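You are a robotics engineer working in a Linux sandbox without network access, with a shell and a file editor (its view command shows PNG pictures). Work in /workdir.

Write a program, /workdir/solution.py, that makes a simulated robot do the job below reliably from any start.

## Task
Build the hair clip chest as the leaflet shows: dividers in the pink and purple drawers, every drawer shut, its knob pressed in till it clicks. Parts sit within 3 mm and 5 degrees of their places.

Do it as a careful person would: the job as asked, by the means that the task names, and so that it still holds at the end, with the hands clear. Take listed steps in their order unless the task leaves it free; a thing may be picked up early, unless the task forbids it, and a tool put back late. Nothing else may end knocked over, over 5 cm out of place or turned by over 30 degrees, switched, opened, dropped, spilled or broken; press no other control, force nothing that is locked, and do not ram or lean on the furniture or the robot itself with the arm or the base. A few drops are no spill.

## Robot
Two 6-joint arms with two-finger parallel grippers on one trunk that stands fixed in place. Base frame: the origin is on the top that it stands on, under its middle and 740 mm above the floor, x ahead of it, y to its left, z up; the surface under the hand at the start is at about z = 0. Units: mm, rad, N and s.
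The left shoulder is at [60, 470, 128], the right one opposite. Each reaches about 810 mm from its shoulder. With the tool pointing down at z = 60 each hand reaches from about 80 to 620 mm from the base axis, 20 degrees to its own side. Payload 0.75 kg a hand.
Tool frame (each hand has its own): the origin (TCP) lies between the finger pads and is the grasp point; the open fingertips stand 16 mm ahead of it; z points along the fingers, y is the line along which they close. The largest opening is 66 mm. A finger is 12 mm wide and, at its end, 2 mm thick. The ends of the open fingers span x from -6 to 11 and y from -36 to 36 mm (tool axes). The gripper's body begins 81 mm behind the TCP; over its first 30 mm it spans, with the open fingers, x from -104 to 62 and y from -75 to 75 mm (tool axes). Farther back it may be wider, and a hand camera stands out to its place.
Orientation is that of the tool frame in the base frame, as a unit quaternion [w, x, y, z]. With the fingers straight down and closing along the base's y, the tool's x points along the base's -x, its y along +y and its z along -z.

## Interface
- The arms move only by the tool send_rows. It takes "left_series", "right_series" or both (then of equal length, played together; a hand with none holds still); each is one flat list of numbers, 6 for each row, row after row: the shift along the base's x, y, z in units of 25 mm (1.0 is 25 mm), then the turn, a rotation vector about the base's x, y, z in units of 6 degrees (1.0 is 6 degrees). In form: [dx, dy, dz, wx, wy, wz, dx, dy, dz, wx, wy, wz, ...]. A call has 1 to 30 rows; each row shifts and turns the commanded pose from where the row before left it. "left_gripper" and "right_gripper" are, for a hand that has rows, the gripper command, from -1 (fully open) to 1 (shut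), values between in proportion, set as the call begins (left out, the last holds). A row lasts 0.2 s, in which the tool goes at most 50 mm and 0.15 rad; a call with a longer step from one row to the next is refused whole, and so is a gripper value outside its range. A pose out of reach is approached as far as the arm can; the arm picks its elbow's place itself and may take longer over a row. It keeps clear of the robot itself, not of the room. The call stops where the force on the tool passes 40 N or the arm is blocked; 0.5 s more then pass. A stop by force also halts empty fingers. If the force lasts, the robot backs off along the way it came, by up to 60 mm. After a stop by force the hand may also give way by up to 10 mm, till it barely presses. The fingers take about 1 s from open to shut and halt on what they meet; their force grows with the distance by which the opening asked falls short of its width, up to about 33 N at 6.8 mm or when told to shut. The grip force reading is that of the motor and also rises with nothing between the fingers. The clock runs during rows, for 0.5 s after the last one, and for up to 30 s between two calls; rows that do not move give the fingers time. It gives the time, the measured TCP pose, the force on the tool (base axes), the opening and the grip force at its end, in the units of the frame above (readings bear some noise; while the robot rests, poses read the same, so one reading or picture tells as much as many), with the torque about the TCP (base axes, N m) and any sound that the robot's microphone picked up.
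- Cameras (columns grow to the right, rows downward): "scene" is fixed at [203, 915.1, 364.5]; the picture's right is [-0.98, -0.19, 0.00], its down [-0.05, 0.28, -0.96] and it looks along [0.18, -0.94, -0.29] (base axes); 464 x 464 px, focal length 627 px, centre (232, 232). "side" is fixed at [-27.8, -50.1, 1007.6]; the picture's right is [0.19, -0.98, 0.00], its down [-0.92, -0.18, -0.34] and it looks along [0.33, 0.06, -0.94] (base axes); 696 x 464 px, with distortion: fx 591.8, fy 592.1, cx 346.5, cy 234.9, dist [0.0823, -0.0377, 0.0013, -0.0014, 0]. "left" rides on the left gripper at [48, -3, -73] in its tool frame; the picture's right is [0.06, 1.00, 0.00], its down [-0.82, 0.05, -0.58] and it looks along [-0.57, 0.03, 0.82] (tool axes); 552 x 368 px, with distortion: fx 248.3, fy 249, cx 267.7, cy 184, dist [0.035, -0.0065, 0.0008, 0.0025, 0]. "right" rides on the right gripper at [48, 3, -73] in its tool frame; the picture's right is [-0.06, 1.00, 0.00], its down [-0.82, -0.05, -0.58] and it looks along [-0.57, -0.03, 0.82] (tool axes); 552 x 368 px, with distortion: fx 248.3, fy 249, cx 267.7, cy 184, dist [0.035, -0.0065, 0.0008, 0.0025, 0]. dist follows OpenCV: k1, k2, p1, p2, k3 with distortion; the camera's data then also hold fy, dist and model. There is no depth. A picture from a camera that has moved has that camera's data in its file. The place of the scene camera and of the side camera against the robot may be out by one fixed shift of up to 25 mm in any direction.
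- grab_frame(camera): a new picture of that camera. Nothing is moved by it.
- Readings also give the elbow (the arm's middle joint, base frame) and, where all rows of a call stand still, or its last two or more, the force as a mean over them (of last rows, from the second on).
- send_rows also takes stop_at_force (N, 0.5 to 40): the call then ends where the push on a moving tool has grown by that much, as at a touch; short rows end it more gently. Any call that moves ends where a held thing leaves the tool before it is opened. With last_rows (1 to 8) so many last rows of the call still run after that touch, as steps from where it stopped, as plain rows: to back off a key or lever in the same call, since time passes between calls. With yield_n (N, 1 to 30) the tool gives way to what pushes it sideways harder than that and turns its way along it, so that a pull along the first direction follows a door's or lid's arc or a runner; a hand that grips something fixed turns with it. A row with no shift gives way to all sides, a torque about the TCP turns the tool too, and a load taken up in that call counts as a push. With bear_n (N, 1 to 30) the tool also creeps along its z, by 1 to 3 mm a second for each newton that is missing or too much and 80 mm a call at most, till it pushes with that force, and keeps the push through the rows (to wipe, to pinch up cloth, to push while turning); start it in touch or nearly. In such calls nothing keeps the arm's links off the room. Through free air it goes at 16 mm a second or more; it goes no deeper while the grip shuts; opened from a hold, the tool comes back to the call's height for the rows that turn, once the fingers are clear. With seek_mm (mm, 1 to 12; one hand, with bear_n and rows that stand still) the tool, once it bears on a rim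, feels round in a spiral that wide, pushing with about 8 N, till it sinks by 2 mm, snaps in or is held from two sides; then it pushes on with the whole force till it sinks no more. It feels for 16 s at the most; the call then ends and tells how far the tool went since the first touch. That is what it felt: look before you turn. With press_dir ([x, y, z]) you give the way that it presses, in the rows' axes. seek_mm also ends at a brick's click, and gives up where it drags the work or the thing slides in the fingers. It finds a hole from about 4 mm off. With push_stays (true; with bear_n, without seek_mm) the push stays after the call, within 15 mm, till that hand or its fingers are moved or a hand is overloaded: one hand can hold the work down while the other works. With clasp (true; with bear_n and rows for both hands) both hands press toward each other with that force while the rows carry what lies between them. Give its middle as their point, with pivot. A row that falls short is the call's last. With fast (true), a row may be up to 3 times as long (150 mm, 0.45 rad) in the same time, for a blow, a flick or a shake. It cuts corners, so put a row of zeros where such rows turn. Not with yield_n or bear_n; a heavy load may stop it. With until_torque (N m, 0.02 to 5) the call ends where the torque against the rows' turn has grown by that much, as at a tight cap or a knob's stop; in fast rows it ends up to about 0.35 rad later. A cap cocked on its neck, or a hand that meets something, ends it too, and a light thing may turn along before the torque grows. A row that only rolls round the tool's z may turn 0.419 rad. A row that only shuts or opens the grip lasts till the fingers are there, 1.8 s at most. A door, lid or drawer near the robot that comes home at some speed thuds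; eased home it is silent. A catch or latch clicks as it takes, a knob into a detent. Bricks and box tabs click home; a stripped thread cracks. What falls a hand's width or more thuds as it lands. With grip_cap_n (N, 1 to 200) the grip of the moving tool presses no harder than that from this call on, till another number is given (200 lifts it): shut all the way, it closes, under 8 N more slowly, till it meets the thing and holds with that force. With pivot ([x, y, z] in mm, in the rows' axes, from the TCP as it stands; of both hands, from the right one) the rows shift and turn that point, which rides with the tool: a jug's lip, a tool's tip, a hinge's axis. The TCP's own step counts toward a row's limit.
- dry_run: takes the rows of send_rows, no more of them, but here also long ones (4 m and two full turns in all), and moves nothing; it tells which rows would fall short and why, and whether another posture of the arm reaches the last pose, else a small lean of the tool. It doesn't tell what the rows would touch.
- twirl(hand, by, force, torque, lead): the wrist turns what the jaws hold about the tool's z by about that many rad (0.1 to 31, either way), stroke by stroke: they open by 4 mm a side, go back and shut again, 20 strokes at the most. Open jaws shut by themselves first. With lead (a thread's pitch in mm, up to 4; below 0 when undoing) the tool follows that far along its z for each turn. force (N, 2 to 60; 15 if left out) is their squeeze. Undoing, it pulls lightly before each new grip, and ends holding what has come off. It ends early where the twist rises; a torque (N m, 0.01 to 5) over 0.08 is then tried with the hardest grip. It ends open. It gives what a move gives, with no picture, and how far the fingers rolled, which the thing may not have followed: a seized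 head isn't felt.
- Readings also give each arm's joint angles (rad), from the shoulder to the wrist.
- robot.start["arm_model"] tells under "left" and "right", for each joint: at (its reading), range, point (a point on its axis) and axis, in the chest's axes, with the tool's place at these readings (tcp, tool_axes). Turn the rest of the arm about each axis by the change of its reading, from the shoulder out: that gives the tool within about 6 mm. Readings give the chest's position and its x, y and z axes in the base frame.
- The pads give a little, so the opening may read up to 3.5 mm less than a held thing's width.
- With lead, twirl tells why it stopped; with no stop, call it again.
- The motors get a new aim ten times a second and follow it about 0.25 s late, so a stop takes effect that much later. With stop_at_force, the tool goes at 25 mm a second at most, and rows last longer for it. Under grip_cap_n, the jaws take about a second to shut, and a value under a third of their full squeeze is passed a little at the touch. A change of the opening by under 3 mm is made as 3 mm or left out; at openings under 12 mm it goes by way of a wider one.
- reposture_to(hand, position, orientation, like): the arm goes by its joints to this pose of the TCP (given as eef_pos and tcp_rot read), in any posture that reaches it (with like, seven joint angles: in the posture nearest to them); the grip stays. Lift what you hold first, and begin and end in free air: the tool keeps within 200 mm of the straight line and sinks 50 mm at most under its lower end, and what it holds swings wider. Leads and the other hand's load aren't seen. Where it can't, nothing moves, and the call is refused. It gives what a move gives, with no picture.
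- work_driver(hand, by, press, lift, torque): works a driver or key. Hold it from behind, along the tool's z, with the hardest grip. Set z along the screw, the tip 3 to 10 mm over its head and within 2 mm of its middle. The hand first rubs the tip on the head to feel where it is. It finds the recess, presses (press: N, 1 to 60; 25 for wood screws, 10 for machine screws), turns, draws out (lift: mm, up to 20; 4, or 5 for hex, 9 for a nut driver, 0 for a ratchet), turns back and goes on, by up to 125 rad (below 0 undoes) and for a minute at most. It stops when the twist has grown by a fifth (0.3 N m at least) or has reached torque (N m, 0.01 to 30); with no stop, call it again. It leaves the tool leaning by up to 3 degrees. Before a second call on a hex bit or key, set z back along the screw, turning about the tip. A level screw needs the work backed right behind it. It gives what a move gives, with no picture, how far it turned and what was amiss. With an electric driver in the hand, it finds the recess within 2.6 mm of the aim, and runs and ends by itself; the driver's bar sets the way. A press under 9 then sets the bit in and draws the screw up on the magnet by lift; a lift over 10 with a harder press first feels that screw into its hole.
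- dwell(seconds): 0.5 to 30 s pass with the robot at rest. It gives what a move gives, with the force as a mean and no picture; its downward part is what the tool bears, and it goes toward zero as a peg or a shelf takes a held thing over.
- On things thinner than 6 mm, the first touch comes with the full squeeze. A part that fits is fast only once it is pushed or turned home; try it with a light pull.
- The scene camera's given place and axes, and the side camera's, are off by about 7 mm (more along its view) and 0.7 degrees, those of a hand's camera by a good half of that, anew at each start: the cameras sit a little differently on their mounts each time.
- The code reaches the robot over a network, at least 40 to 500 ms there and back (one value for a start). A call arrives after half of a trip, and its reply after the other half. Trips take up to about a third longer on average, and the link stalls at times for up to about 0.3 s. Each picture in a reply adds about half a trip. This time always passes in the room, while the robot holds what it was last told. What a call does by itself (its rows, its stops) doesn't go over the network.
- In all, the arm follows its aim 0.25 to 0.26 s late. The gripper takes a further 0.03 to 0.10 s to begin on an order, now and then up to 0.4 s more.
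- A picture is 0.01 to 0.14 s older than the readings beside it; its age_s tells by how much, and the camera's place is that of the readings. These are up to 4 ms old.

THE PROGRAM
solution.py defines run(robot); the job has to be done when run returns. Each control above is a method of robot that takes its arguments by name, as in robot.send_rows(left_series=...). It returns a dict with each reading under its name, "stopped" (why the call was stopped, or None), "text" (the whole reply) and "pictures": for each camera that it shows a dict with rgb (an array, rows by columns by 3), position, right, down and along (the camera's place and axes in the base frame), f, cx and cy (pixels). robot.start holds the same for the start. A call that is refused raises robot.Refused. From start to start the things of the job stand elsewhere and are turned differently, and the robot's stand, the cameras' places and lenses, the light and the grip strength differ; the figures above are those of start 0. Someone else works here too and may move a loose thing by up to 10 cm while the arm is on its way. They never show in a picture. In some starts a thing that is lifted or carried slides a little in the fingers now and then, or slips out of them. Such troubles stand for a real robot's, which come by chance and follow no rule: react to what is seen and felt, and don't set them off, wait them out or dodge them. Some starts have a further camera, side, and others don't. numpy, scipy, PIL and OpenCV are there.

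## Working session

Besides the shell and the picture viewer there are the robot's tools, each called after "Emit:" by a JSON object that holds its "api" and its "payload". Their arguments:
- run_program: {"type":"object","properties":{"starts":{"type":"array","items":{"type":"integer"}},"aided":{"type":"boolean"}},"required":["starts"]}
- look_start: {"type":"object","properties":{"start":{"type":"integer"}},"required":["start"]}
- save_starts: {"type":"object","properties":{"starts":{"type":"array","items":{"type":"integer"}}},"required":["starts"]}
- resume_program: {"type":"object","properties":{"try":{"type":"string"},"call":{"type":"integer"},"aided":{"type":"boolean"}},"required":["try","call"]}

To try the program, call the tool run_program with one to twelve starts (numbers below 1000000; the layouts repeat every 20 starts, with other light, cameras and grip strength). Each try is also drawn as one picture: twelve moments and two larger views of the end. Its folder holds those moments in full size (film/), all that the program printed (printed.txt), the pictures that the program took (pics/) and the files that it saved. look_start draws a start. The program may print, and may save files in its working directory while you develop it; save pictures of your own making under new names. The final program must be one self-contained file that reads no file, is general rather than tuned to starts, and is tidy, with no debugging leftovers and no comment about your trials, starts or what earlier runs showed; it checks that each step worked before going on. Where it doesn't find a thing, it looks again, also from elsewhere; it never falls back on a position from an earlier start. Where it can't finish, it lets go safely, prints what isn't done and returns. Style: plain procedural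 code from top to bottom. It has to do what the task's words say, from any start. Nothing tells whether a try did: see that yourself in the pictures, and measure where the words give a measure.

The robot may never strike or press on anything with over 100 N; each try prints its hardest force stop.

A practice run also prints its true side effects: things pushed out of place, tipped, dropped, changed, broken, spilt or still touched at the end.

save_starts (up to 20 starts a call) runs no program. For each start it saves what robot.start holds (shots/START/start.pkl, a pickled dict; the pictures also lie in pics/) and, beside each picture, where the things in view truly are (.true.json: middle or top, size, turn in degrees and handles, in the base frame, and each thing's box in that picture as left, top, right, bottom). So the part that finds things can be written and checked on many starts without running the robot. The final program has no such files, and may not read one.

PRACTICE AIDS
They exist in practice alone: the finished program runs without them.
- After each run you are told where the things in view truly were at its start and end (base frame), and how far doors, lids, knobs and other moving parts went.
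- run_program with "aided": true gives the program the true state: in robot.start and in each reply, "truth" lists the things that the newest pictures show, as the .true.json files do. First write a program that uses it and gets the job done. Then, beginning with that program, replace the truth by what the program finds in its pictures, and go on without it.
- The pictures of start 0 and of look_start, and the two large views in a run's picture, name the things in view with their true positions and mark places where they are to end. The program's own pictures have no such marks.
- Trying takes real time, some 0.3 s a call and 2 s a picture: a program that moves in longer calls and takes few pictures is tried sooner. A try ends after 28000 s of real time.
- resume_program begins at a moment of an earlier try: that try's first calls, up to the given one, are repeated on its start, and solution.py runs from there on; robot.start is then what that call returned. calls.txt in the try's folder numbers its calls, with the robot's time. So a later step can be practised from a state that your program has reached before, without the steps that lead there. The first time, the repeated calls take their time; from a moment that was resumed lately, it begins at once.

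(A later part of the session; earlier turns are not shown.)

```bash
cd /workdir; cat src/g_steps.py
```

```text
# ---------------------------------------------------------------- the steps of the leaflet

def chest_spot():
    """Where both arms reach the chest, clear of the trays on either side, and the middle of the lane between those."""
    y = where("base")[1, 3]
    spans = [np.array(bounds(parts[name]["kind"], where(name)))[:, 1] for name in known() if name != "base"]
    # The second nearest part on each side counts, so that one false sighting does no harm.
    right = sorted([y - 200] * 2 + [high for _, high in spans if high < y])[-2]
    left = sorted([y + 200] * 2 + [low for low, _ in spans if low > y])[1]
    y = min(max(0, right + 115), left - 133)
    return shift(346 + 0.22 * min(y, 0), y) @ spin(Z, -90 + 0.28 * min(y, 0)), (left + right) / 2


def base_route(hand, G, share):
    """The base's poses on the way to its spot. It makes a share of its turn in the lane, the way that the wrist can."""
    start, (spot, lane) = where("base"), chest_spot()
    ends = [solve(hand, T @ G) for T in (start, spot)]
    turn = 0.0
    if share == 1 and ends[0] is not None and ends[1] is not None:
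        turn = np.degrees(ends[0][5] - ends[1][5]) * jacobian(hand, ends[0])[1][5, 5]
    turn = share * (turn + wrap(heading(spot) - heading(start) - turn))
    stops = [(lane, f) for f in (0, 1 / 3, 2 / 3, 1)] + [(spot[1, 3], 1)]
    route = [shift(spot[0, 3], y, start[2, 3] + 6) @ spin(Z, heading(start) + turn * f) for y, f in stops]
    return [start, shift(z=6) @ start] + route


def plan_base():
    """The hand, the grasp and the share of the turn that take the base toward its spot with least strain."""
    plans = []
    for G, cost in GRIPS["base"][0]:
        for hand in arms if not cramped(where("base") @ G, "base") else ():
            for share in (1, 0.5, 0):
                route = base_route(hand, G, share)
                poses = [T @ G for T in route] + [route[0] @ G @ shift(z=-65), shift(z=70) @ route[-1] @ G]
                plans.append((cost + 3 * (1 - share) + strain(hand, *poses) / 3, hand, G, share))
    best = min(plans, key=lambda plan: plan[0], default=[np.inf])
    if best[0] == np.inf:
        raise Trouble("the base is out of reach")
    return best[1:]


def slide_base(robot, hand, G, share):
    """Takes the base by its middle wall and leads it just over the table."""
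    pick(robot, hand, "base", G, *GRIPS["base"][1:])
    route = base_route(hand, inverse(parts["base"]["pose"]), share)
    table = route[0][2, 3]
    try:
        press(robot, hand, *[holding("base", T) for T in route], pace=12)
        beyond = pose(np.clip(route[-1][:3, 3] - where("base")[:3, 3], -15, 15) * (X + Y)) @ route[-1]
        press(robot, hand, holding("base", route[-1]), holding("base", beyond), pace=5)
        press(robot, hand, holding("base", beyond), shift(z=table - where("base")[2, 3]) @ tool(hand), pace=5)
        log('  base', offset("base", route[-1]), share, hand)
    finally:
        put("base", shift(*where("base")[:2, 3], table) @ spin(Z, heading(where("base"))),
            sigmas(np.array([3, 3, 1]), np.array([0.3, 0.3, 2])))
        set_grip(robot, hand, 40)
        move(robot, hand, shift(z=70) @ tool(hand))
    find(robot, hand, "base")


def place_base(robot):
    """Brings the base to where both arms reach it, with its front toward the robot."""
    find(robot, "left", "base")
    view = look_down(robot, "right", where("base")[:3, 3], 230)
    if view:
        sight(view, "base")
    for _ in range(3):
        spot = chest_spot()[0]
        slide_base(robot, *plan_base())
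        log('  base end', offset("base", spot), where("base")[:3, 3], heading(where("base")))
        if norm(offset("base", spot)) < 14 and abs(wrap(heading(where("base")) - heading(spot))) < 8:
            break
    else:
        raise Trouble("the base does not follow")
    parts["base"]["built"] = True
    sharpen_shapes()


def seat_on(storey):
    """The pose of the tier or top that sits on the storey, in the storey's axes."""
    return shift(z=STOREY + PLINTH * (storey == "base"))


def drawer_place(storey, side):
    """A shut drawer's pose in the axes of its storey."""
    return shift(31.5 * side, -2.0, 3.5 + PLINTH * (storey == "base"))


def put_drawer(robot, colour, storey, side):
    """Slides a drawer in as far as the fingers let it go."""
    hand, rear = "right", (0, 47, 10)

    def at(out, up=0.0):
        return where(storey) @ drawer_place(storey, side) @ shift(0, -out, up)

    name = fetch(robot, hand, colour, at(110), at(30))
    travel(robot, hand, holding(name, at(125, 20)))
    must_see(robot, hand, name, storey)
    arms[hand]["way_out"] = [holding(name, at(105, 3))]
    move(robot, hand, holding(name, at(105, 3)), holding(name, at(99, 2.5)), pace=8)
    work_in(robot, hand, name, lambda: at(95, 2.5), Y, [storey, name], point=rear)
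    # The chest slides easily, so only a picture tells that the drawer has gone in rather than pushed it along.
    press(robot, hand, holding(name, at(90, 2.5)), holding(name, at(83, 2)), pace=5)
    unseen = sight_all(robot, hand, storey, name)
    log('  entered', offset(name, at(95), rear), unseen)
    if unseen or offset(name, at(95), rear)[1] < 5:
        raise Trouble(name + " has not gone in")
    press(robot, hand, *[holding(name, at(out, up)) for out, up in ((83, 2), (30, 2), (28, -0.5))], pace=5)
    log('  slid', offset(name, at(28), rear), turn_of(inverse(at(0)) @ where(name)) * 57.3)
    out = -offset(name, at(0))[1]
    if out > 38:
        raise Trouble(name + " sticks")
    set_grip(robot, hand, 66)
    attach(name, storey, drawer_place(storey, side) @ shift(y=-out), sigmas(np.array([0.4, 2, 0.3]), 0.4))
    arms[hand]["way_out"] = []
    return name


def shut_drawer(robot, name, storey, side):
    """Pushes the drawer home with the fingertips."""
    hand = "right"
    tip = shift(0, -47, 17) @ spin(Z, 90) @ spin(Y, -25) @ DOWN @ shift(2.3, 0, -15.5)

    def at(out, up=0.0):
        return where(storey) @ drawer_place(storey, side) @ shift(0, -out, up)

    sight_all(robot, hand, storey, name)
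    out = -offset(name, at(0))[1]
    move(robot, hand, shift(z=30) @ tool(hand), at(out + 12, 32) @ tip, at(out + 8) @ tip, pace=10)
    set_grip(robot, hand, 24)
    press(robot, hand, at(out + 8) @ tip, at(min(out, 8)) @ tip, at(-2.5) @ tip, at(-2.5) @ tip, pace=4)
    log('  home', step_to(at(0) @ tip, tool(hand)))
    attach(name, storey, drawer_place(storey, side), sigmas(np.array([0.4, 1.5, 0.3]), 0.3))
    above = [(tip @ spin(Y, 25 - lean), lean / 100) for lean in (0, 12, 25)]
    move(robot, hand, at(15) @ tip, at(15, 60) @ easiest(hand, above, at(15, 30))[0], pace=12)
    set_grip(robot, hand, 66)
    must_see(robot, hand, storey, name)
    log('  end', offset(name, at(0)), turn_of(inverse(at(0)) @ where(name)) * 57.3)
    if offset(name, at(0))[1] < -2:
        raise Trouble(name + " is not shut")


# The hand's height over a drawer's foot when it looks at the divider's slot.
OVER_DRAWER = 71


def divider_rise(robot, name, drawer, storey):
    """How high the divider stands over the drawer's floor, as seen from above; infinite if it does not show."""
    set_grip(robot, "left", 62)
    view = look(robot, "left")
    if not (sight(view, storey) and sight(view, drawer)):
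        raise Trouble(drawer + " is not where it was")
    attach(name, drawer, DIVIDER_PLACE, sigmas(np.array([0.2, 0.2, 4]), 0.7))
    seen = sight(view, name, (0,))
    log('  end', seen, offset(name, where(drawer) @ DIVIDER_PLACE), turn_of(inverse(where(drawer)) @ where(name)) * 57.3)
    return offset(name, where(drawer) @ DIVIDER_PLACE)[2] if seen else np.inf


def fell_into_slot(robot, name, drawer, storey):
    """Looks whether a dropped divider has slid down between the drawer's ribs by itself."""
    above = where(drawer) @ DIVIDER_PLACE @ parts[name]["grasp"]
    above[2, 3] = where(drawer)[2, 3] + OVER_DRAWER
    park(robot, "right")
    travel(robot, "left", above)
    if divider_rise(robot, name, drawer, storey) == np.inf:
        parts[name].update(lost=True, built=False, carrier=None)
    return parts[name]["built"]


def put_divider(robot, drawer, storey):
    """Leads a divider between the drawer's ribs and lets it slide down."""
    hand = "left"

    def at(z, forward=0):
        return where(drawer) @ shift(0, DIVIDER_PLACE[1, 3] - forward, z)

    for name in dropped("divider"):
        if not held(hand) and fell_into_slot(robot, name, drawer, storey):
            return name
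    name = fetch(robot, hand, "divider", at(12))
    travel(robot, hand, holding(name, at(52, 36)))
    must_see(robot, hand, storey, drawer, name)
    arms[hand]["way_out"] = [holding(name, at(48))]
    move(robot, hand, holding(name, at(48)), holding(name, at(38)), pace=6)
    work_in(robot, hand, name, lambda: at(DRAWER_HEIGHT), -Z, [storey, drawer, name], push=4.5)
    work_in(robot, hand, name, lambda: at(RIB_HEIGHT), -Z, [storey, drawer, name], depth=3)
    # The fingertips stay above the storey's walls, as they would wedge between those when they open.
    for _ in range(4):
        rise = (where(storey) @ seat_on(storey))[2, 3] + 2.5 - carry(tool(hand), FINGER_LINES.reshape(-1, 3))[:, 2].min()
        log('  rise', rise)
        if abs(rise) < 2:
            break
        press(robot, hand, tool(hand), shift(z=rise) @ tool(hand))
    sight_all(robot, hand, storey, drawer, name)
    log('  in', offset(name, at(0)))
    if abs(offset(name, at(0))[1]) > 4 or offset(name, at(RIB_HEIGHT))[2] > -2:
        raise Trouble(name + " has missed its slot")
    set_grip(robot, hand, 53)
    attach(name, drawer, DIVIDER_PLACE, sigmas(np.array([0.7, 0.7, 3]), 1))
    arms[hand]["way_out"] = []
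    return name


def seat_divider(robot, name, drawer, storey):
    """Checks that the divider stands on the drawer's floor, and presses it down if not."""
    hand = "left"
    above = shift(z=where(drawer)[2, 3] + OVER_DRAWER - tool(hand)[2, 3]) @ tool(hand)
    move(robot, hand, above, pace=8)
    if divider_rise(robot, name, drawer, storey) > 2:
        tip = above.copy()
        tip[:3, 3] = carry(where(drawer) @ DIVIDER_PLACE, (0, 0, 28)) - tip[:3, :3] @ (3, 0, 15.5)
        set_grip(robot, hand, 16)
        move(robot, hand, shift(z=20) @ tip, pace=8)
        press(robot, hand, shift(z=20) @ tip, shift(z=-5) @ tip, pace=3)
        touch = tool(hand)[2, 3] - tip[2, 3]
        log('  touch', touch)
        move(robot, hand, above, pace=8)
        if divider_rise(robot, name, drawer, storey) > 3 and touch > 5.5:
            raise Trouble(name + " does not stand in its slot")
    attach(name, drawer, DIVIDER_PLACE, sigmas(0.4, 0.7))


def watch_seam(robot, storey):
    """Brings the right hand's camera to where it sees the storey's front and side, and what comes down on it."""
    hand, seat = "right", where(storey) @ seat_on(storey)
    stands = [seat @ shift(z=5) @ spin(Z, 180 - bearing) @ spin(Y, -60) @ DOWN @ pose(-PAD) @ shift(18, 0, -170)
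              for bearing in (55, 48, 62, 69, 76, 41)]
    stand = stands[int(np.argmin([strain(hand, T, T @ shift(z=-50)) + 0.03 * k for k, T in enumerate(stands)]))]
    set_grip(robot, hand, 66)
    travel(robot, hand, stand @ shift(z=-50))
    arms[hand]["way_out"] = [stand @ shift(z=-50)]
    move(robot, hand, stand)
    must_see(robot, hand, storey)


def stop_watching(robot):
    move(robot, "right", tool("right") @ shift(z=-50))
    arms["right"]["way_out"] = []


def shows_on(view, name, seat, spread):
    """Whether the picture has a tier or the top lying on or over its seat. If so, it is entered there."""
    best, merit = None, 0
    for x in range(-60, 61, 20):
        for y in range(-40, 41, 20):
            put(name, seat @ shift(x, y, 4), spread)
            fit = measure(view, name)
            if merit_of(fit) > merit and fit["quality"] > 0.58:
                place = camera(view["hand"]) @ fit["pose"]
                if place[2, 3] > seat[2, 3] - 3:
                    best, merit = place, merit_of(fit)
    if best is not None:
        put(name, best, spread)
    return best is not None


def take_off_chest(robot, name, storey):
    """Looks whether a dropped tier or top has come down on the storey, and if so takes it up from there."""
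    part, spread = parts[name], sigmas(np.array([6, 6, 3]), np.array([2, 2, 5]))
    origin, (options, width, opening) = part["origin"], GRIPS[part["kind"]]
    put(name, where(storey) @ seat_on(storey) @ shift(z=4), spread)
    try:
        park(robot, "left")
        watch_seam(robot, storey)
        seat = where(storey) @ seat_on(storey)
        there = shows_on(look(robot, "right"), name, seat, spread)
        log('  on chest', there, step_to(seat, where(name)) * [1, 1, 1, 57, 57, 57])
        stop_watching(robot)
        if there:
            G = choose_grasp(["left"], name, options, seat)[1]
            if G is None:
                raise Trouble(name + " is out of reach")
            pick(robot, "left", name, G, width, opening)
            strays.pop(part["kind"], None)
    finally:
        part.update(origin=origin, lost=not part["hand"])


def gap_under(name, storey):
    """How high the highest corner of a tier or the top stands over its seat."""
    return max(offset(name, where(storey) @ seat_on(storey), (x, y, 0))[2] for x in (-64, 64) for y in (-46, 46))


def put_on(robot, kind, storey):
    """Presses a tier or the top onto the pegs of the storey below, while the other hand's camera watches."""
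    hand = "left"

    def at(z):
        return where(storey) @ seat_on(storey) @ shift(z=z)

    for name in dropped(kind):
        if not held(hand):
            take_off_chest(robot, name, storey)
    name = fetch(robot, hand, kind, at(0))
    watch_seam(robot, storey)
    travel(robot, hand, holding(name, at(30)))
    must_see(robot, hand, name)
    must_see(robot, "right", storey, name)
    arms[hand]["way_out"] = [holding(name, at(22))]
    move(robot, hand, holding(name, at(22)), holding(name, at(11)), pace=6)
    work_in(robot, hand, name, lambda: at(6), -Z, [storey, name], eye="right", push=3, depth=4.3, force=14)
    bear(robot, hand, arms[hand]["q"], -8 * Z, -18 * Z)
    bear(robot, hand, arms[hand]["q"], -18 * Z, -2 * Z)
    sight_all(robot, "right", storey, name)
    log('  home', offset(name, at(0)), turn_of(inverse(at(0)) @ where(name)) * 57.3, gap_under(name, storey))
    if gap_under(name, storey) > 2.5:
        raise Trouble(name + " does not go down")
    set_grip(robot, hand, 30)
    attach(name, storey, seat_on(storey), sigmas(0.3, 0.25))
    arms[hand]["way_out"] = []
    return name


def check_on(robot, name, storey):
    """Lifts the hand away and checks that the tier or the top stays on the storey."""
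    move(robot, "left", shift(z=where(name)[2, 3] + 90 - tool("left")[2, 3]) @ tool("left"), pace=10)
    must_see(robot, "right", storey, name)
    log('  end', offset(name, where(storey) @ seat_on(storey)), gap_under(name, storey))
    if gap_under(name, storey) > 2.5:
        raise Trouble(name + " does not sit on " + storey)
    stop_watching(robot)


def hold_down(robot):
    """Sets the right hand's fingertips on the front of the top and leans on it, so that the chest stands firm."""
    hand = "right"
    if arms[hand]["leaning"] is not None:
        return

    def at(z):
        return where("top") @ shift(0, -24, 10 + z) @ spin(Z, 90) @ spin(X, 25) @ spin(Y, 15) @ DOWN @ shift(2.3, 0, -15.5)

    park(robot, "left")
    set_grip(robot, hand, 66)
    travel(robot, hand, at(45))
    must_see(robot, hand, "top")
    set_grip(robot, hand, 0)
    move(robot, hand, at(6), pace=8)
    press(robot, hand, at(6), at(-3))
    push = -20 * Z - 3 * where("top")[:3, 1]
    bear(robot, hand, arms[hand]["q"], push / 6, push)
    arms[hand]["leaning"] = push
    log('  held', step_to(at(0), tool(hand)))


# Where the pin's tip is wiped to, about the hole as it is seen. Along x, the line of sight, that is least certain.
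WIPES = ((0, 0), (-4, 0), (0, 0), (4, 0), (4, 2), (0, 2), (-4, 2), (-4, -2), (0, -2), (4, -2), (0, 0), (0, 0))


def hole(drawer, out):
    """The pose of a knob whose pin's tip is so far before the drawer's hole."""
    return where(drawer) @ shift(0, -47 - out, HOLE_HEIGHT) @ spin(X, 90) @ spin(Z, -70) @ shift(z=-0.7)


def ajar(drawer, storey):
    """How far the drawer stands out of its shut place."""
    return max(0.0, -offset(drawer, where(storey))[1] - 1.5)


def clicked():
    return any("snap" in sound or "click" in sound for sound in sounds)


def pin_depth(name, drawer):
    return -offset(name, hole(drawer, 0))[2]


def lead_pin(robot, name, drawer, storey):
    """Sets the pin on the hole and wipes it about till it sinks in. A drawer that is ajar shuts on the way."""
    hand = "left"
    for _ in range(3):
        sight_all(robot, hand, storey, drawer, name)
        along, out = line_up(robot, hand, name, hole(drawer, 0), -Z, (0, 0)), ajar(drawer, storey)
        press(robot, hand, tool(hand), along(out + 1.5))
        loosen([drawer], sigmas(np.array([0, 0.5 + out / 4, 0]), 0))
        parts[drawer]["pose"] = where(drawer) @ shift(y=out)
        mouth, step = hole(drawer, 0), np.zeros(3)
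        inward = -mouth[:3, 2]
        bear(robot, hand, arms[hand]["q"], 0 * inward, 5 * inward)
        for target in WIPES:
            log('  wipe', offset(name, mouth), target)
            if pin_depth(name, drawer) > 1.2 and not clicked():
                wipe(robot, hand, -unit(step), 8 * inward)
                log('  sunk', offset(name, mouth))
            if pin_depth(name, drawer) > 2.2 or clicked():
                return
            step = mouth[:3, :2] @ (target - offset(name, mouth)[:2])
            wipe(robot, hand, step, 5 * inward + 2 * unit(step))
        bear(robot, hand, arms[hand]["q"], 5 * inward, 0 * inward)
        press(robot, hand, tool(hand), along(out - 4.5), pace=3)
    raise Trouble(name + " does not find its hole")


def press_home(robot, inward, most):
    """Presses ever harder along a line, with so many N at most, till the knob clicks."""
    hand, start, force = "left", tool("left"), 4
    q = arms[hand]["q"]
    while force < most and not clicked():
        gone = (tool(hand)[:3, 3] - start[:3, 3]) @ inward
        log('  push', force, gone)
        q = readings_for(hand, line(hand, true_joints(hand), [pose(inward * np.clip(gone + 1, 0, 3)) @ start], 50)[-1])
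        bear(robot, hand, q, force * inward, (force + 4) * inward)
        force += 4
    log('  pushed', force, clicked())
    bear(robot, hand, q, force * inward, inward)


def beside(drawer, storey):
    """The shift that takes something before the drawer out to the chest's left."""
    return pose(where(storey)[:3, 0] * -(135 + offset(drawer, where(storey))[0]))


def insert_knob(robot, drawer, storey):
    """Brings a knob before the drawer from the side, presses it in and lets go."""
    hand = "left"
    name = fetch(robot, hand, "knob", hole(drawer, 0))
    hold_down(robot)
    before = holding(name, hole(drawer, 18))
    travel(robot, hand, beside(drawer, storey) @ before)
    arms[hand]["way_out"] = [before, beside(drawer, storey) @ before]
    move(robot, hand, before)
    if drawer in sight_all(robot, hand, storey, drawer, name):
        raise Trouble(drawer + " is not where it was")
    if swung(name):
        raise Trouble(name + " has turned in the fingers")
    move(robot, hand, holding(name, hole(drawer, 5)), pace=6)
    sounds.clear()
    lead_pin(robot, name, drawer, storey)
    press_home(robot, -hole(drawer, 0)[:3, 2], 20)
    if not clicked():
        unseen = sight_all(robot, hand, storey, drawer, name)
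        log('  unclicked', pin_depth(name, drawer), unseen)
        if name in unseen or pin_depth(name, drawer) < 1.8:
            raise Trouble(name + " is not in its hole")
    attach(name, drawer, inverse(where(drawer)) @ hole(drawer, -4.9), sigmas(np.array([0.5, 0.5, 1.5]), 1))
    back = tool(hand) @ shift(z=-28)
    arms[hand]["way_out"] = [back, beside(drawer, storey) @ back]
    set_grip(robot, hand, 30)
    return name


def put_knob(robot, drawer, storey):
    """Fits the drawer's knob, and presses it with the fingertips if it has not clicked or the drawer has crept out."""
    hand = "left"
    name = next((name for name, part in parts.items() if part["kind"] == "knob" and part["carrier"] == drawer), None)
    if not held(hand):
        hold_down(robot)
    if name:
        back = where(name) @ parts[name]["grasp"] @ shift(z=-28)
        set_grip(robot, hand, 30)
        travel(robot, hand, beside(drawer, storey) @ back)
        arms[hand]["way_out"] = [back, beside(drawer, storey) @ back]
    else:
        name = insert_knob(robot, drawer, storey)
    back, aside = arms[hand]["way_out"]
    move(robot, hand, back, pace=10)
    loosen([drawer, name], sigmas(np.array([0, 1.5, 0]), 0))
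    if name in sight_all(robot, hand, storey, name) and not clicked():
        lose(name)
        raise Trouble(name + " has fallen out")
    out = ajar(drawer, storey)
    log('  end', offset(name, where(storey)), out)
    if out > 1.5 or not clicked():
        tip, inward = where(name) @ parts[name]["grasp"], -hole(drawer, 0)[:3, 2]
        tip[:3, 3] = carry(where(name), (0, 0, 20.2)) - tip[:3, :3] @ (6, 0, 15.5)
        near = pose(-5 * inward) @ tip
        set_grip(robot, hand, 0)
        move(robot, hand, near, pace=8)
        press(robot, hand, near, pose((out + 3) * inward) @ tip, pace=4)
        press_home(robot, inward, 28)
        press(robot, hand, tool(hand), near, back, pace=4)
    if not clicked():
        raise Trouble(name + " does not click")
    move(robot, hand, aside)
    arms[hand]["way_out"] = []


# ---------------------------------------------------------------- the job

def attempt(robot, step, *arguments):
    """Carries a step out, trying again after trouble."""
    for tries_left in reversed(range(7)):
        try:
            return step(robot, *arguments)
        except (Trouble, robot.Refused) as trouble:
            print("Trouble:", trouble)
            log('TROUBLE', trouble)
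            recover(robot, afresh=tries_left % 2 == 1)
            if not tries_left:
                raise


def build(robot, to_do):
    """Goes through the leaflet, striking each finished stage off the list."""
    attempt(robot, survey, SURVEY_ROWS[:1])
    attempt(robot, place_base)
    storey, drawers = "base", []
    for colour in DRAWERS:
        pair = []
        for side in (-1, 1):
            pair.append(attempt(robot, put_drawer, colour, storey, side))
            attempt(robot, shut_drawer, pair[-1], storey, side)
        to_do.pop(0)
        if colour != "green":
            for drawer in pair:
                attempt(robot, seat_divider, attempt(robot, put_divider, drawer, storey), drawer, storey)
            to_do.pop(0)
        drawers += [(drawer, storey) for drawer in reversed(pair)]
        below, storey = storey, attempt(robot, put_on, "top" if colour == "pink" else "tier", storey)
        attempt(robot, check_on, storey, below)
        to_do.pop(0)
    for drawer, storey in drawers:
        attempt(robot, put_knob, drawer, storey)
    to_do.pop(0)


def clear_hands(robot):
    for hand in arms:
        if held(hand):
            set_down(robot, hand)
    for hand in arms:
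        park(robot, hand)


def run(robot):
    for state in (arms, parts, belief, strays, racks, maybe_tipped, shapes, sounds):
        state.clear()
    set_up_arms(robot.start)
    set_up_filter(robot.start)
    to_do = ["purple drawers", "their dividers", "first tier", "green drawers", "second tier", "pink drawers",
             "their dividers", "top", "knobs"]
    try:
        for hand in arms:
            take_command(robot, hand)
        build(robot, to_do)
    except (Trouble, robot.Refused):
        print("Not done:", ", ".join(to_do))
    try:
        attempt(robot, clear_hands)
    except (Trouble, robot.Refused):
        print("The hands could not be cleared.")
```

```bash
cd /workdir; cat src/e_filter.py; cat dev/final.py
```

```text
# ---------------------------------------------------------------- the filter
# Per arm it keeps 24 numbers: joint offsets, flex under weight, a local joint error, the camera's mount.
# Per part it keeps a pose: in the base frame, or in the tool's axes while a hand holds the part.

parts = {}
belief = {}
strays = {}
racks = {}
maybe_tipped = set()
GOOD_FIT = dict(base=0.5, tier=0.5, top=0.55, purple=0.55, green=0.55, pink=0.55, divider=0.45, knob=0.45)
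# How far a part may be off its rest if it has come down on a tray's rim or on another part.
ASKEW = np.diag([0, 0, 6, 0.12, 0.12, 0]) ** 2


def sigmas(along, turn):
    """A covariance from standard deviations along the axes (mm) and about them (degrees)."""
    return np.diag(np.r_[along * np.ones(3), np.radians(turn) * np.ones(3)] ** 2)


def set_up_filter(start):
    for kind, count in COUNTS.items():
        for k in range(count):
            name = kind if count == 1 else "%s %d" % (kind, k + 1)
            parts[name] = dict(kind=kind, slot=48 + 6 * len(parts), pose=np.eye(4), hand=None, carrier=None,
                               lost=True, racked=False, built=False)
    belief["P"] = np.zeros((48 + 6 * len(parts),) * 2)
    for k, (hand, arm) in enumerate(arms.items()):
        picture = start["pictures"][hand]
        balance_colours(hand, picture)
        arm["slot"] = 24 * k
        block = np.diag(np.r_[[0.04] * 6, [0.0, 0.002, 0.003, 0.02, 0.02, 0.0], [LOCAL_ERROR] * 6, np.zeros(6)] ** 2)
        block[18:, 18:] = find_mount(hand, picture, start)
        belief["P"][24 * k:24 * k + 24, 24 * k:24 * k + 24] = block


def put(name, T, spread, hand=None):
    """Sets a part's pose anew."""
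    part, P = parts[name], belief["P"]
    own = slice(part["slot"], part["slot"] + 6)
    P[own], P[:, own] = 0, 0
    P[own, own] = spread
    part.update(pose=T, hand=hand, lost=False)


def loosen(names, spread):
    """Allows that the parts have moved as one, by spread in the axes of the first."""
    G = np.zeros((len(belief["P"]), 6))
    for name in names:
        G[parts[name]["slot"]:parts[name]["slot"] + 6] = adjoint(inverse(where(name)) @ where(names[0]))
    belief["P"] += G @ spread @ G.T


def distrust(hand, angle):
    """Allows that each joint of the arm is off by about this angle more."""
    offsets = arms[hand]["slot"] + np.arange(6)
    belief["P"][offsets, offsets] += angle ** 2


def attach(name, carrier, place, spread):
    """Sets a part down at a place in the axes of another, and counts it to the chest."""
    put(name, where(carrier) @ place, spread)
    P, A = belief["P"], adjoint(inverse(place))
    own, other = (slice(parts[n]["slot"], parts[n]["slot"] + 6) for n in (name, carrier))
    P[own] = A @ P[other]
    P[:, own] = P[:, other] @ A.T
    P[own, own] += spread
    parts[name].update(built=True, carrier=carrier)


def respin(name, side):
    """Counts a symmetric part as turned to another of its like sides."""
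    part, P, A = parts[name], belief["P"], adjoint(inverse(side))
    own = slice(part["slot"], part["slot"] + 6)
    P[own] = A @ P[own]
    P[:, own] = P[:, own] @ A.T
    part["pose"] = part["pose"] @ side


def where(name):
    part = parts[name]
    return tool(part["hand"]) @ part["pose"] if part["hand"] else part["pose"]


def camera(hand):
    return tool(hand) @ arms[hand]["mount"]


def arm_rows(hand, T, with_mount):
    """How the filter's numbers move a frame at T that rides on the hand, in that frame's axes."""
    arm = arms[hand]
    at, J = jacobian(hand, true_joints(hand))
    J = adjoint(inverse(T) @ at) @ J
    G = np.zeros((6, len(belief["P"])))
    G[:, arm["slot"]:arm["slot"] + 18] = np.c_[J, J * weight_torque(hand, arm["q"]), J]
    if with_mount:
        G[:, arm["slot"] + 18:arm["slot"] + 24] = adjoint(inverse(T) @ at @ arm["mount"])
    return G


def expect(hand, name):
    """The part's pose in the camera's axes, and how the filter's numbers move it."""
    part, T = parts[name], where(name)
    G = -arm_rows(hand, T, True)
    G[:, part["slot"]:part["slot"] + 6] = np.eye(6)
    if part["hand"]:
        G += arm_rows(part["hand"], T, False)
    return inverse(camera(hand)) @ T, G


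def absorb(hand, name, fit):
    """Corrects the filter by a fit of the part in the hand's picture."""
    P, A = belief["P"], fit["rows"]
    noise = np.eye(6) + A @ sigmas(0.08, 0.06) @ A.T
    done = np.zeros(len(P))
    for _ in range(3):
        T, G = expect(hand, name)
        H = A @ G
        gain = np.linalg.solve(H @ P @ H.T + noise, H @ P).T
        step = gain @ (fit["miss"] - A @ step_to(fit["pose"], T) + H @ done) - done
        done += step
        for arm in arms.values():
            own = step[arm["slot"]:arm["slot"] + 24]
            arm.update(offset=arm["offset"] + own[:6], flex=arm["flex"] + own[6:12], local=arm["local"] + own[12:18],
                       mount=nudge(arm["mount"], own[18:]))
        for part in parts.values():
            part["pose"] = nudge(part["pose"], step[part["slot"]:part["slot"] + 6])
    P -= gain @ H @ P
    belief["P"] = (P + P.T) / 2


def surprise(hand, name, fit, extra=0):
    """The squared distance, in standard deviations, between a fit and what the filter expected."""
    T, G = expect(hand, name)
    A = fit["rows"]
    miss = fit["miss"] - A @ step_to(fit["pose"], T)
    return miss @ np.linalg.solve(np.eye(6) + A @ (G @ belief["P"] @ G.T + sigmas(0.12, 0.1) + extra) @ A.T, miss)


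def age_arms():
    """Forgets the local joint errors as the arms move on."""
    P = belief["P"]
    for hand, arm in arms.items():
        own, kept = slice(arm["slot"] + 12, arm["slot"] + 18), local_share(hand, arm["q"])
        P[own] *= kept
        P[:, own] *= kept
        P[own, own] += np.eye(6) * (1 - kept ** 2) * LOCAL_ERROR ** 2
        arm.update(local=arm["local"] * kept, looked=arm["q"])


def look(robot, hand):
    picture = robot.grab_frame(camera=hand)["pictures"][hand]
    age_arms()
    return make_view(hand, picture)


def blockers_of(hand, name, T):
    """The other known parts that may hide a part at T from the hand's camera, in the camera's axes."""
    to_camera = inverse(camera(hand))
    found = [("rack", T)] if parts[name]["racked"] else []
    for other, part in parts.items():
        if other != name and not part["lost"]:
            place = to_camera @ where(other)
            share = np.clip(place[:3, 3] @ T[:3, 3] / (T[:3, 3] @ T[:3, 3]), 0, 1)
            if norm(place[:3, 3] - share * T[:3, 3]) < 160:
                found.append((part["kind"], place))
    return found


def measure(view, name, extra=0):
    """Fits a known part where the filter expects it, give or take extra. Returns the fit, or None."""
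    hand = view["hand"]
    T, G = expect(hand, name)
    spread = 2 * G @ belief["P"] @ G.T + sigmas(0.3, 0.3) + extra
    return fit_part(view, parts[name]["kind"], T, spread, blockers_of(hand, name, T))


def upright(T, spread):
    """A spread given in the base's axes, in those of T."""
    A = np.kron(np.eye(2), T[:3, :3].T)
    return A @ spread @ A.T


def play(name, slack):
    """The spread of a part that has moved by about slack: between the pads, in its seat or on the table."""
    part = parts[name]
    if part["hand"]:
        A = adjoint(inverse(part["pose"]) @ pose(PAD))
        return A @ sigmas(np.array([0.6, 0.1, 0.6]) * slack, np.array([0.6, 2.0, 0.3]) * slack) @ A.T
    if part["built"] and COLOUR[part["kind"]] != "wood":
        return sigmas(slack * (Y if part["kind"] in DRAWERS else Z), 0)
    return upright(where(name), sigmas(slack * (X + Y), 0.6 * slack * Z))


def moves_with(name):
    """The part and those that go along when it moves."""
    whole = parts[name]["built"] and COLOUR[parts[name]["kind"]] == "wood"
    return [name] + [other for other, part in parts.items()
                     if other != name and part["built"] and (whole or part["carrier"] == name)]


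def sight(view, name, slacks=(0, 3, 9)):
    """Measures a part and corrects the filter, allowing that it moved if it must have. Tells whether it showed."""
    hand, part = view["hand"], parts[name]
    slides = part["built"] and part["kind"] in DRAWERS
    own = sigmas(0.35, 0.3) + play(name, 10 * slides)
    surely_there = part["built"] or (part["hand"] is not None and part["kind"] != "knob")
    best, merit = None, GOOD_FIT[part["kind"]] - 0.08 * surely_there
    for slack in slacks:
        fit = measure(view, name, play(name, slack))
        note(view, name, slack, fit)
        shows = fit and fit["support"] > (3 if part["kind"] == "knob" else 8)
        if shows and surprise(hand, name, fit, own + play(name, slack + 1)) < 30:
            doubt = (0.2 if part["built"] else 0.12) * (surprise(hand, name, fit, own) > 30)
            if fit["quality"] - doubt > merit:
                best, merit = fit, fit["quality"] - doubt
        if merit > GOOD_FIT[part["kind"]] + 0.1 and (slack or not slides):
            break
    if best and surprise(hand, name, best) > 22:
        loosen([name], sigmas(0.35, 0.3))
        slack = next((slack for slack in (0.5, 1, 2, 4, 8) if surprise(hand, name, best, play(name, slack)) < 15), 16)
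        loosen(moves_with(name), play(name, 2 * slack))
        log('    moved', name, slack)
    if best:
        absorb(hand, name, best)
    return best is not None


# ---------------------------------------------------------------- finding parts

def known():
    return [name for name, part in parts.items() if not part["lost"] and not part["hand"]]


def loose(kind):
    return [name for name in known() if parts[name]["kind"] == kind and not parts[name]["built"]]


def lost(kind):
    return [name for name, part in parts.items() if part["kind"] == kind and part["lost"]]


def dropped(kind):
    """The lost parts of the kind that a hand has held before."""
    return [name for name in lost(kind) if "origin" in parts[name]]


def lose(name):
    """Counts a part as lost, and keeps in mind where it was last."""
    strays[parts[name]["kind"]] = where(name)[:3, 3] * (X + Y)
    put(name, where(name), sigmas(3, 3))
    parts[name].update(lost=True, built=False, carrier=None)


def suspect(kind):
    """Has drawers, tiers or the top looked for also askew, and drawers tipped over, from now on."""
    if kind in (*DRAWERS, "tier", "top"):
        maybe_tipped.add(kind)


def bounds(kind, T):
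    """The least and the greatest corner of the box round a part at T."""
    form = shape(kind)
    middle, half = carry(T, (form["low"] + form["high"]) / 2), np.abs(T[:3, :3]) @ (form["high"] - form["low"]) / 2
    return middle - half, middle + half


def taken(eye, point):
    """Whether a known part stands at the point, or a part of the chest hides it from the eye."""
    for name in known():
        form, into = shape(parts[name]["kind"]), inverse(where(name))
        box, p = np.c_[form["low"] - 5, form["high"] + 5].reshape(1, 6), carry(into, [point])
        if inside(box, p)[0] or (parts[name]["built"] and hidden(box, carry(into, eye), p)[0]):
            return True
    return False


def guesses(view, kind, rest, count):
    """Poses, from the rest pose shifted and turned on the table, where the picture has the part's colour and outline."""
    rng = np.random.default_rng(0)
    tint = colour_mask(view, "ridge" if kind == "divider" else COLOUR[kind])
    rows, columns = np.nonzero(tint > 0.7)
    if len(rows) < 12:
        return []
    low, high = bounds("tier", shift(z=PLINTH) @ rest) if kind == "base" else bounds(kind, rest)
    high[2] -= dict(base=0, top=28).get(kind, 0)
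    level_seen = high[2] if kind == "divider" else (low[2] + high[2]) / 2
    eye, some = camera(view["hand"]), rng.integers(len(rows), size=15000)
    d = rays(view, np.c_[columns[some], rows[some]]) @ eye[:3, :3].T
    spots = eye[:3, 3] + d * ((level_seen - eye[2, 3]) / np.minimum(d[:, 2], -1e-3))[:, None]
    spots = spots[(spots[:, 0] > 70) & (spots[:, 0] < 545) & (np.abs(spots[:, 1]) < 600)]
    # From above, a knob on its head looks like one in the rack, so it is looked for only well away from that.
    if kind == "knob" and rest[2, 2] < -0.9:
        spots = spots[np.linalg.norm(spots - racks[kind], axis=1) > 130] if kind in racks else []
    if not len(spots):
        return []
    yaws = rng.uniform(0, np.pi, len(spots))
    ring = np.array([(x, y) for x in (-1, -0.5, 0, 0.5, 1) for y in (-1, -0.5, 0, 0.5, 1) if max(abs(x), abs(y)) == 1])
    soft = blur(np.where(view["free"], tint, 0.4), 1.0 if kind in ("divider", "knob") else 2.0)

    def tint_at(flat, z):
        x = spots[:, :1] + np.outer(np.cos(yaws), flat[:, 0]) - np.outer(np.sin(yaws), flat[:, 1])
        y = spots[:, 1:2] + np.outer(np.sin(yaws), flat[:, 0]) + np.outer(np.cos(yaws), flat[:, 1])
        points = carry(inverse(eye), np.stack([x, y, 0 * x + z], -1))
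        return np.where(in_view(view, points), sample(soft, project(view, points)), 0.4)

    half = (high - low)[:2] / 2
    within, around = ring * np.maximum(half - 4, 0), ring * (half + 6)
    score = (tint_at(within, high[2]) + tint_at(within, level_seen)).mean(1) / 2
    outside = np.minimum(tint_at(around, high[2]), tint_at(around, low[2]))
    score -= outside.max(1) if kind == "divider" else outside.mean(1)
    if kind == "knob":
        flips = range(0, 360, 30 if abs(rest[2, 2]) < 0.9 else 360)
    else:
        flips = (0,) if kind in ("top", "divider") else (0, 180)
    found = []
    while len(found) < count * len(flips) and score.max() > 0.25:
        k = score.argmax()
        if not taken(eye[:3, 3], spots[k] - 2 * Z):
            centred = shift(*-(low + high)[:2] / 2, -level_seen) @ rest
            found += [pose(spots[k]) @ spin(Z, np.degrees(yaws[k]) + flip) @ centred for flip in flips]
        close = np.linalg.norm(spots - spots[k], axis=1) < max(14, 0.6 * half.min())
        score[close & ((np.abs(np.sin(yaws - yaws[k])) < 0.5) | (kind == "knob"))] = -1
    return found


def merit_of(fit):
    """The edges that a fit explains, less those that it misses."""
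    return fit["support"] * (1 - 0.8 * (1 / fit["quality"] - 1)) if fit and fit["quality"] > 0.1 else -np.inf


def try_guess(view, name, T):
    """Fits a lost part near the guess T, which holds in the picture but leaves the distance and the tilt open."""
    put(name, T, np.zeros((6, 6)))
    parts[name].update(lost=True, racked=parts[name]["kind"] in ("divider", "knob") and T[2, 2] > 0.9)
    seen, G = expect(view["hand"], name)
    doubt = np.diag(upright(inverse(T), G @ belief["P"] @ G.T))
    ray = np.r_[(T[:3, 3] - camera(view["hand"])[:3, 3]), 0, 0, 0]
    spread = sigmas(np.array([3, 3, 1]), np.array([0, 0, 8])) + np.diag(np.r_[0, 0, 0, doubt[3:5] + 2e-5, 0])
    spread += np.outer(ray, ray) * (doubt[2] + 4) / ray[2] ** 2 + ASKEW * (parts[name]["kind"] in maybe_tipped)
    return fit_part(view, parts[name]["kind"], seen, upright(T, spread), blockers_of(view["hand"], name, seen))


def second_guesses(view, name, T):
    """Where a first fit from the guess T has the part, set back on its rest along the line of sight; also front to back."""
    fit, eye = try_guess(view, name, T), camera(view["hand"])
    if not fit or fit["quality"] < 0.45:
        return []
    if parts[name]["kind"] in ("divider", "knob"):
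        return [T]
    seen = eye @ fit["pose"]
    ray = seen[:3, 3] - eye[:3, 3]
    middle = eye[:3, 3] + ray * (T[2, 3] - eye[2, 3]) / ray[2]
    T = pose(middle) @ spin(Z, heading(seen @ inverse(T))) @ pose(turn=turn_of(T))
    return [T] if parts[name]["kind"] == "top" else [T, T @ spin(Z, 180)]


def discover(view, kinds):
    """Enters the lost parts of these kinds, which share a colour, that the picture shows well."""
    hand, tries = view["hand"], []
    for kind in kinds:
        missing = lost(kind)
        # The top has the outline of the base and of a tier, so it has to show clearly while the base is loose.
        least = 0.78 if kind == "divider" or (kind == "top" and not parts["base"]["built"]) else 0.62
        for rest in RESTS[kind] + TIPPED_RESTS * (kind in DRAWERS and kind in maybe_tipped) if missing else []:
            first = guesses(view, kind, rest, len(missing) + 2 + 2 * (kind in ("base", "top", "divider")))
            for T in [T for guess in first for T in second_guesses(view, missing[0], guess)]:
                fit = try_guess(view, missing[0], T)
                whole = fit and in_view(view, carry(fit["pose"], shape(kind)["edges"][:, :3])).mean() > 0.7
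                if whole and fit["quality"] > least:
                    tries.append((merit_of(fit), kind, T, fit, parts[missing[0]]["racked"]))
    for merit, kind, T, fit, racked in sorted(tries, key=lambda entry: -entry[0]):
        place = camera(hand) @ fit["pose"]
        middle = np.mean(bounds(kind, place), axis=0)
        # Till a tier has shown how high things stand, one may pass for a base that has sunk into the table.
        sunk = kind == "base" and not loose("tier") and place[2, 3] < -7
        if lost(kind) and merit > 2 and not sunk and not taken(camera(hand)[:3, 3], np.r_[middle[:2], min(middle[2], 30)]):
            name = lost(kind)[0]
            height = 0.5 if kind == "base" else 3 if parts["base"]["built"] and not racked else 1.5
            spread = sigmas(np.array([40, 40, height]), np.array([0.2, 0.2, 30])) + ASKEW * (kind in maybe_tipped)
            put(name, T, upright(T, spread))
            # While the arms are still being measured, a very clear drawer overrules what was found before.
            if kind in DRAWERS and fit["quality"] > 0.85 and not parts["base"]["built"] and surprise(hand, name, fit) > 30:
                distrust(hand, 0.03)
            parts[name].update(racked=racked, lost=surprise(hand, name, fit) > 30)
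            note(view, name, -1, fit)
            if not parts[name]["lost"]:
                absorb(hand, name, fit)


def share_in_view(view, name):
    return in_view(view, carry(expect(view["hand"], name)[0], shape(parts[name]["kind"])["edges"][:, :3])).mean()


def take_stock(view):
    """Measures the known large parts that a picture shows clearly, the best first, and looks in it for the lost parts."""
    fits = {name: measure(view, name) for name in known() if parts[name]["kind"] not in ("divider", "knob")
            and not parts[name]["built"] and share_in_view(view, name) > 0.7}
    for name in sorted(filter(fits.get, fits), key=lambda name: -fits[name]["quality"]):
        fit = measure(view, name)
        note(view, name, 0, fit)
        if fit and fit["quality"] > 0.8 and surprise(view["hand"], name, fit) < 22:
            absorb(view["hand"], name, fit)
    for kinds in (["purple"], ["green"], ["pink"], ["base", "tier", "top"], ["divider"], ["knob"]):
        discover(view, kinds)
import ast,glob,re,collections
text=''.join(open(f).read() for f in sorted(glob.glob('/workdir/src/[a-y]_*.py')))
text=''.join(l for l in text.splitlines(True) if not re.match(r'\s*(log|note)\(',l))
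tree=ast.parse(text)
open('/workdir/solution.py','w').write(text)
loads=collections.Counter(n.id for n in ast.walk(tree) if isinstance(n,ast.Name) and isinstance(n.ctx,ast.Load))
top=set()
for n in tree.body:
    if isinstance(n,(ast.FunctionDef,ast.ClassDef)): top.add(n.name)
    elif isinstance(n,ast.Assign): top|={m.id for t in n.targets for m in ast.walk(t) if isinstance(m,ast.Name)}
    elif isinstance(n,(ast.Import,ast.ImportFrom)): top|={a.asname or a.name for a in n.names}
print('unused top',[t for t in top if not loads[t]])
import builtins
for f in tree.body:
    if isinstance(f,ast.FunctionDef):
        st={n.id for n in ast.walk(f) if isinstance(n,ast.Name) and isinstance(n.ctx,ast.Store)}
        st|={a.arg for n in ast.walk(f) if isinstance(n,ast.arguments) for a in n.args+n.kwonlyargs+[x for x in (n.vararg,n.kwarg) if x]}
        st|={n.name for n in ast.walk(f) if isinstance(n,(ast.FunctionDef,ast.ExceptHandler)) and n is not f and n.name}
        ld={n.id for n in ast.walk(f) if isinstance(n,ast.Name) and isinstance(n.ctx,ast.Load)}
        if st-ld-{'_'}: print('unused in',f.name,st-ld-{'_'})
        if ld-st-top-set(dir(builtins)): print('UNDEFINED in',f.name,ld-st-top-set(dir(builtins)))
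        if st&top: print('shadows in',f.name,st&top)
print(len(text.splitlines()),'lines; longest',max(map(len,text.splitlines())))
```

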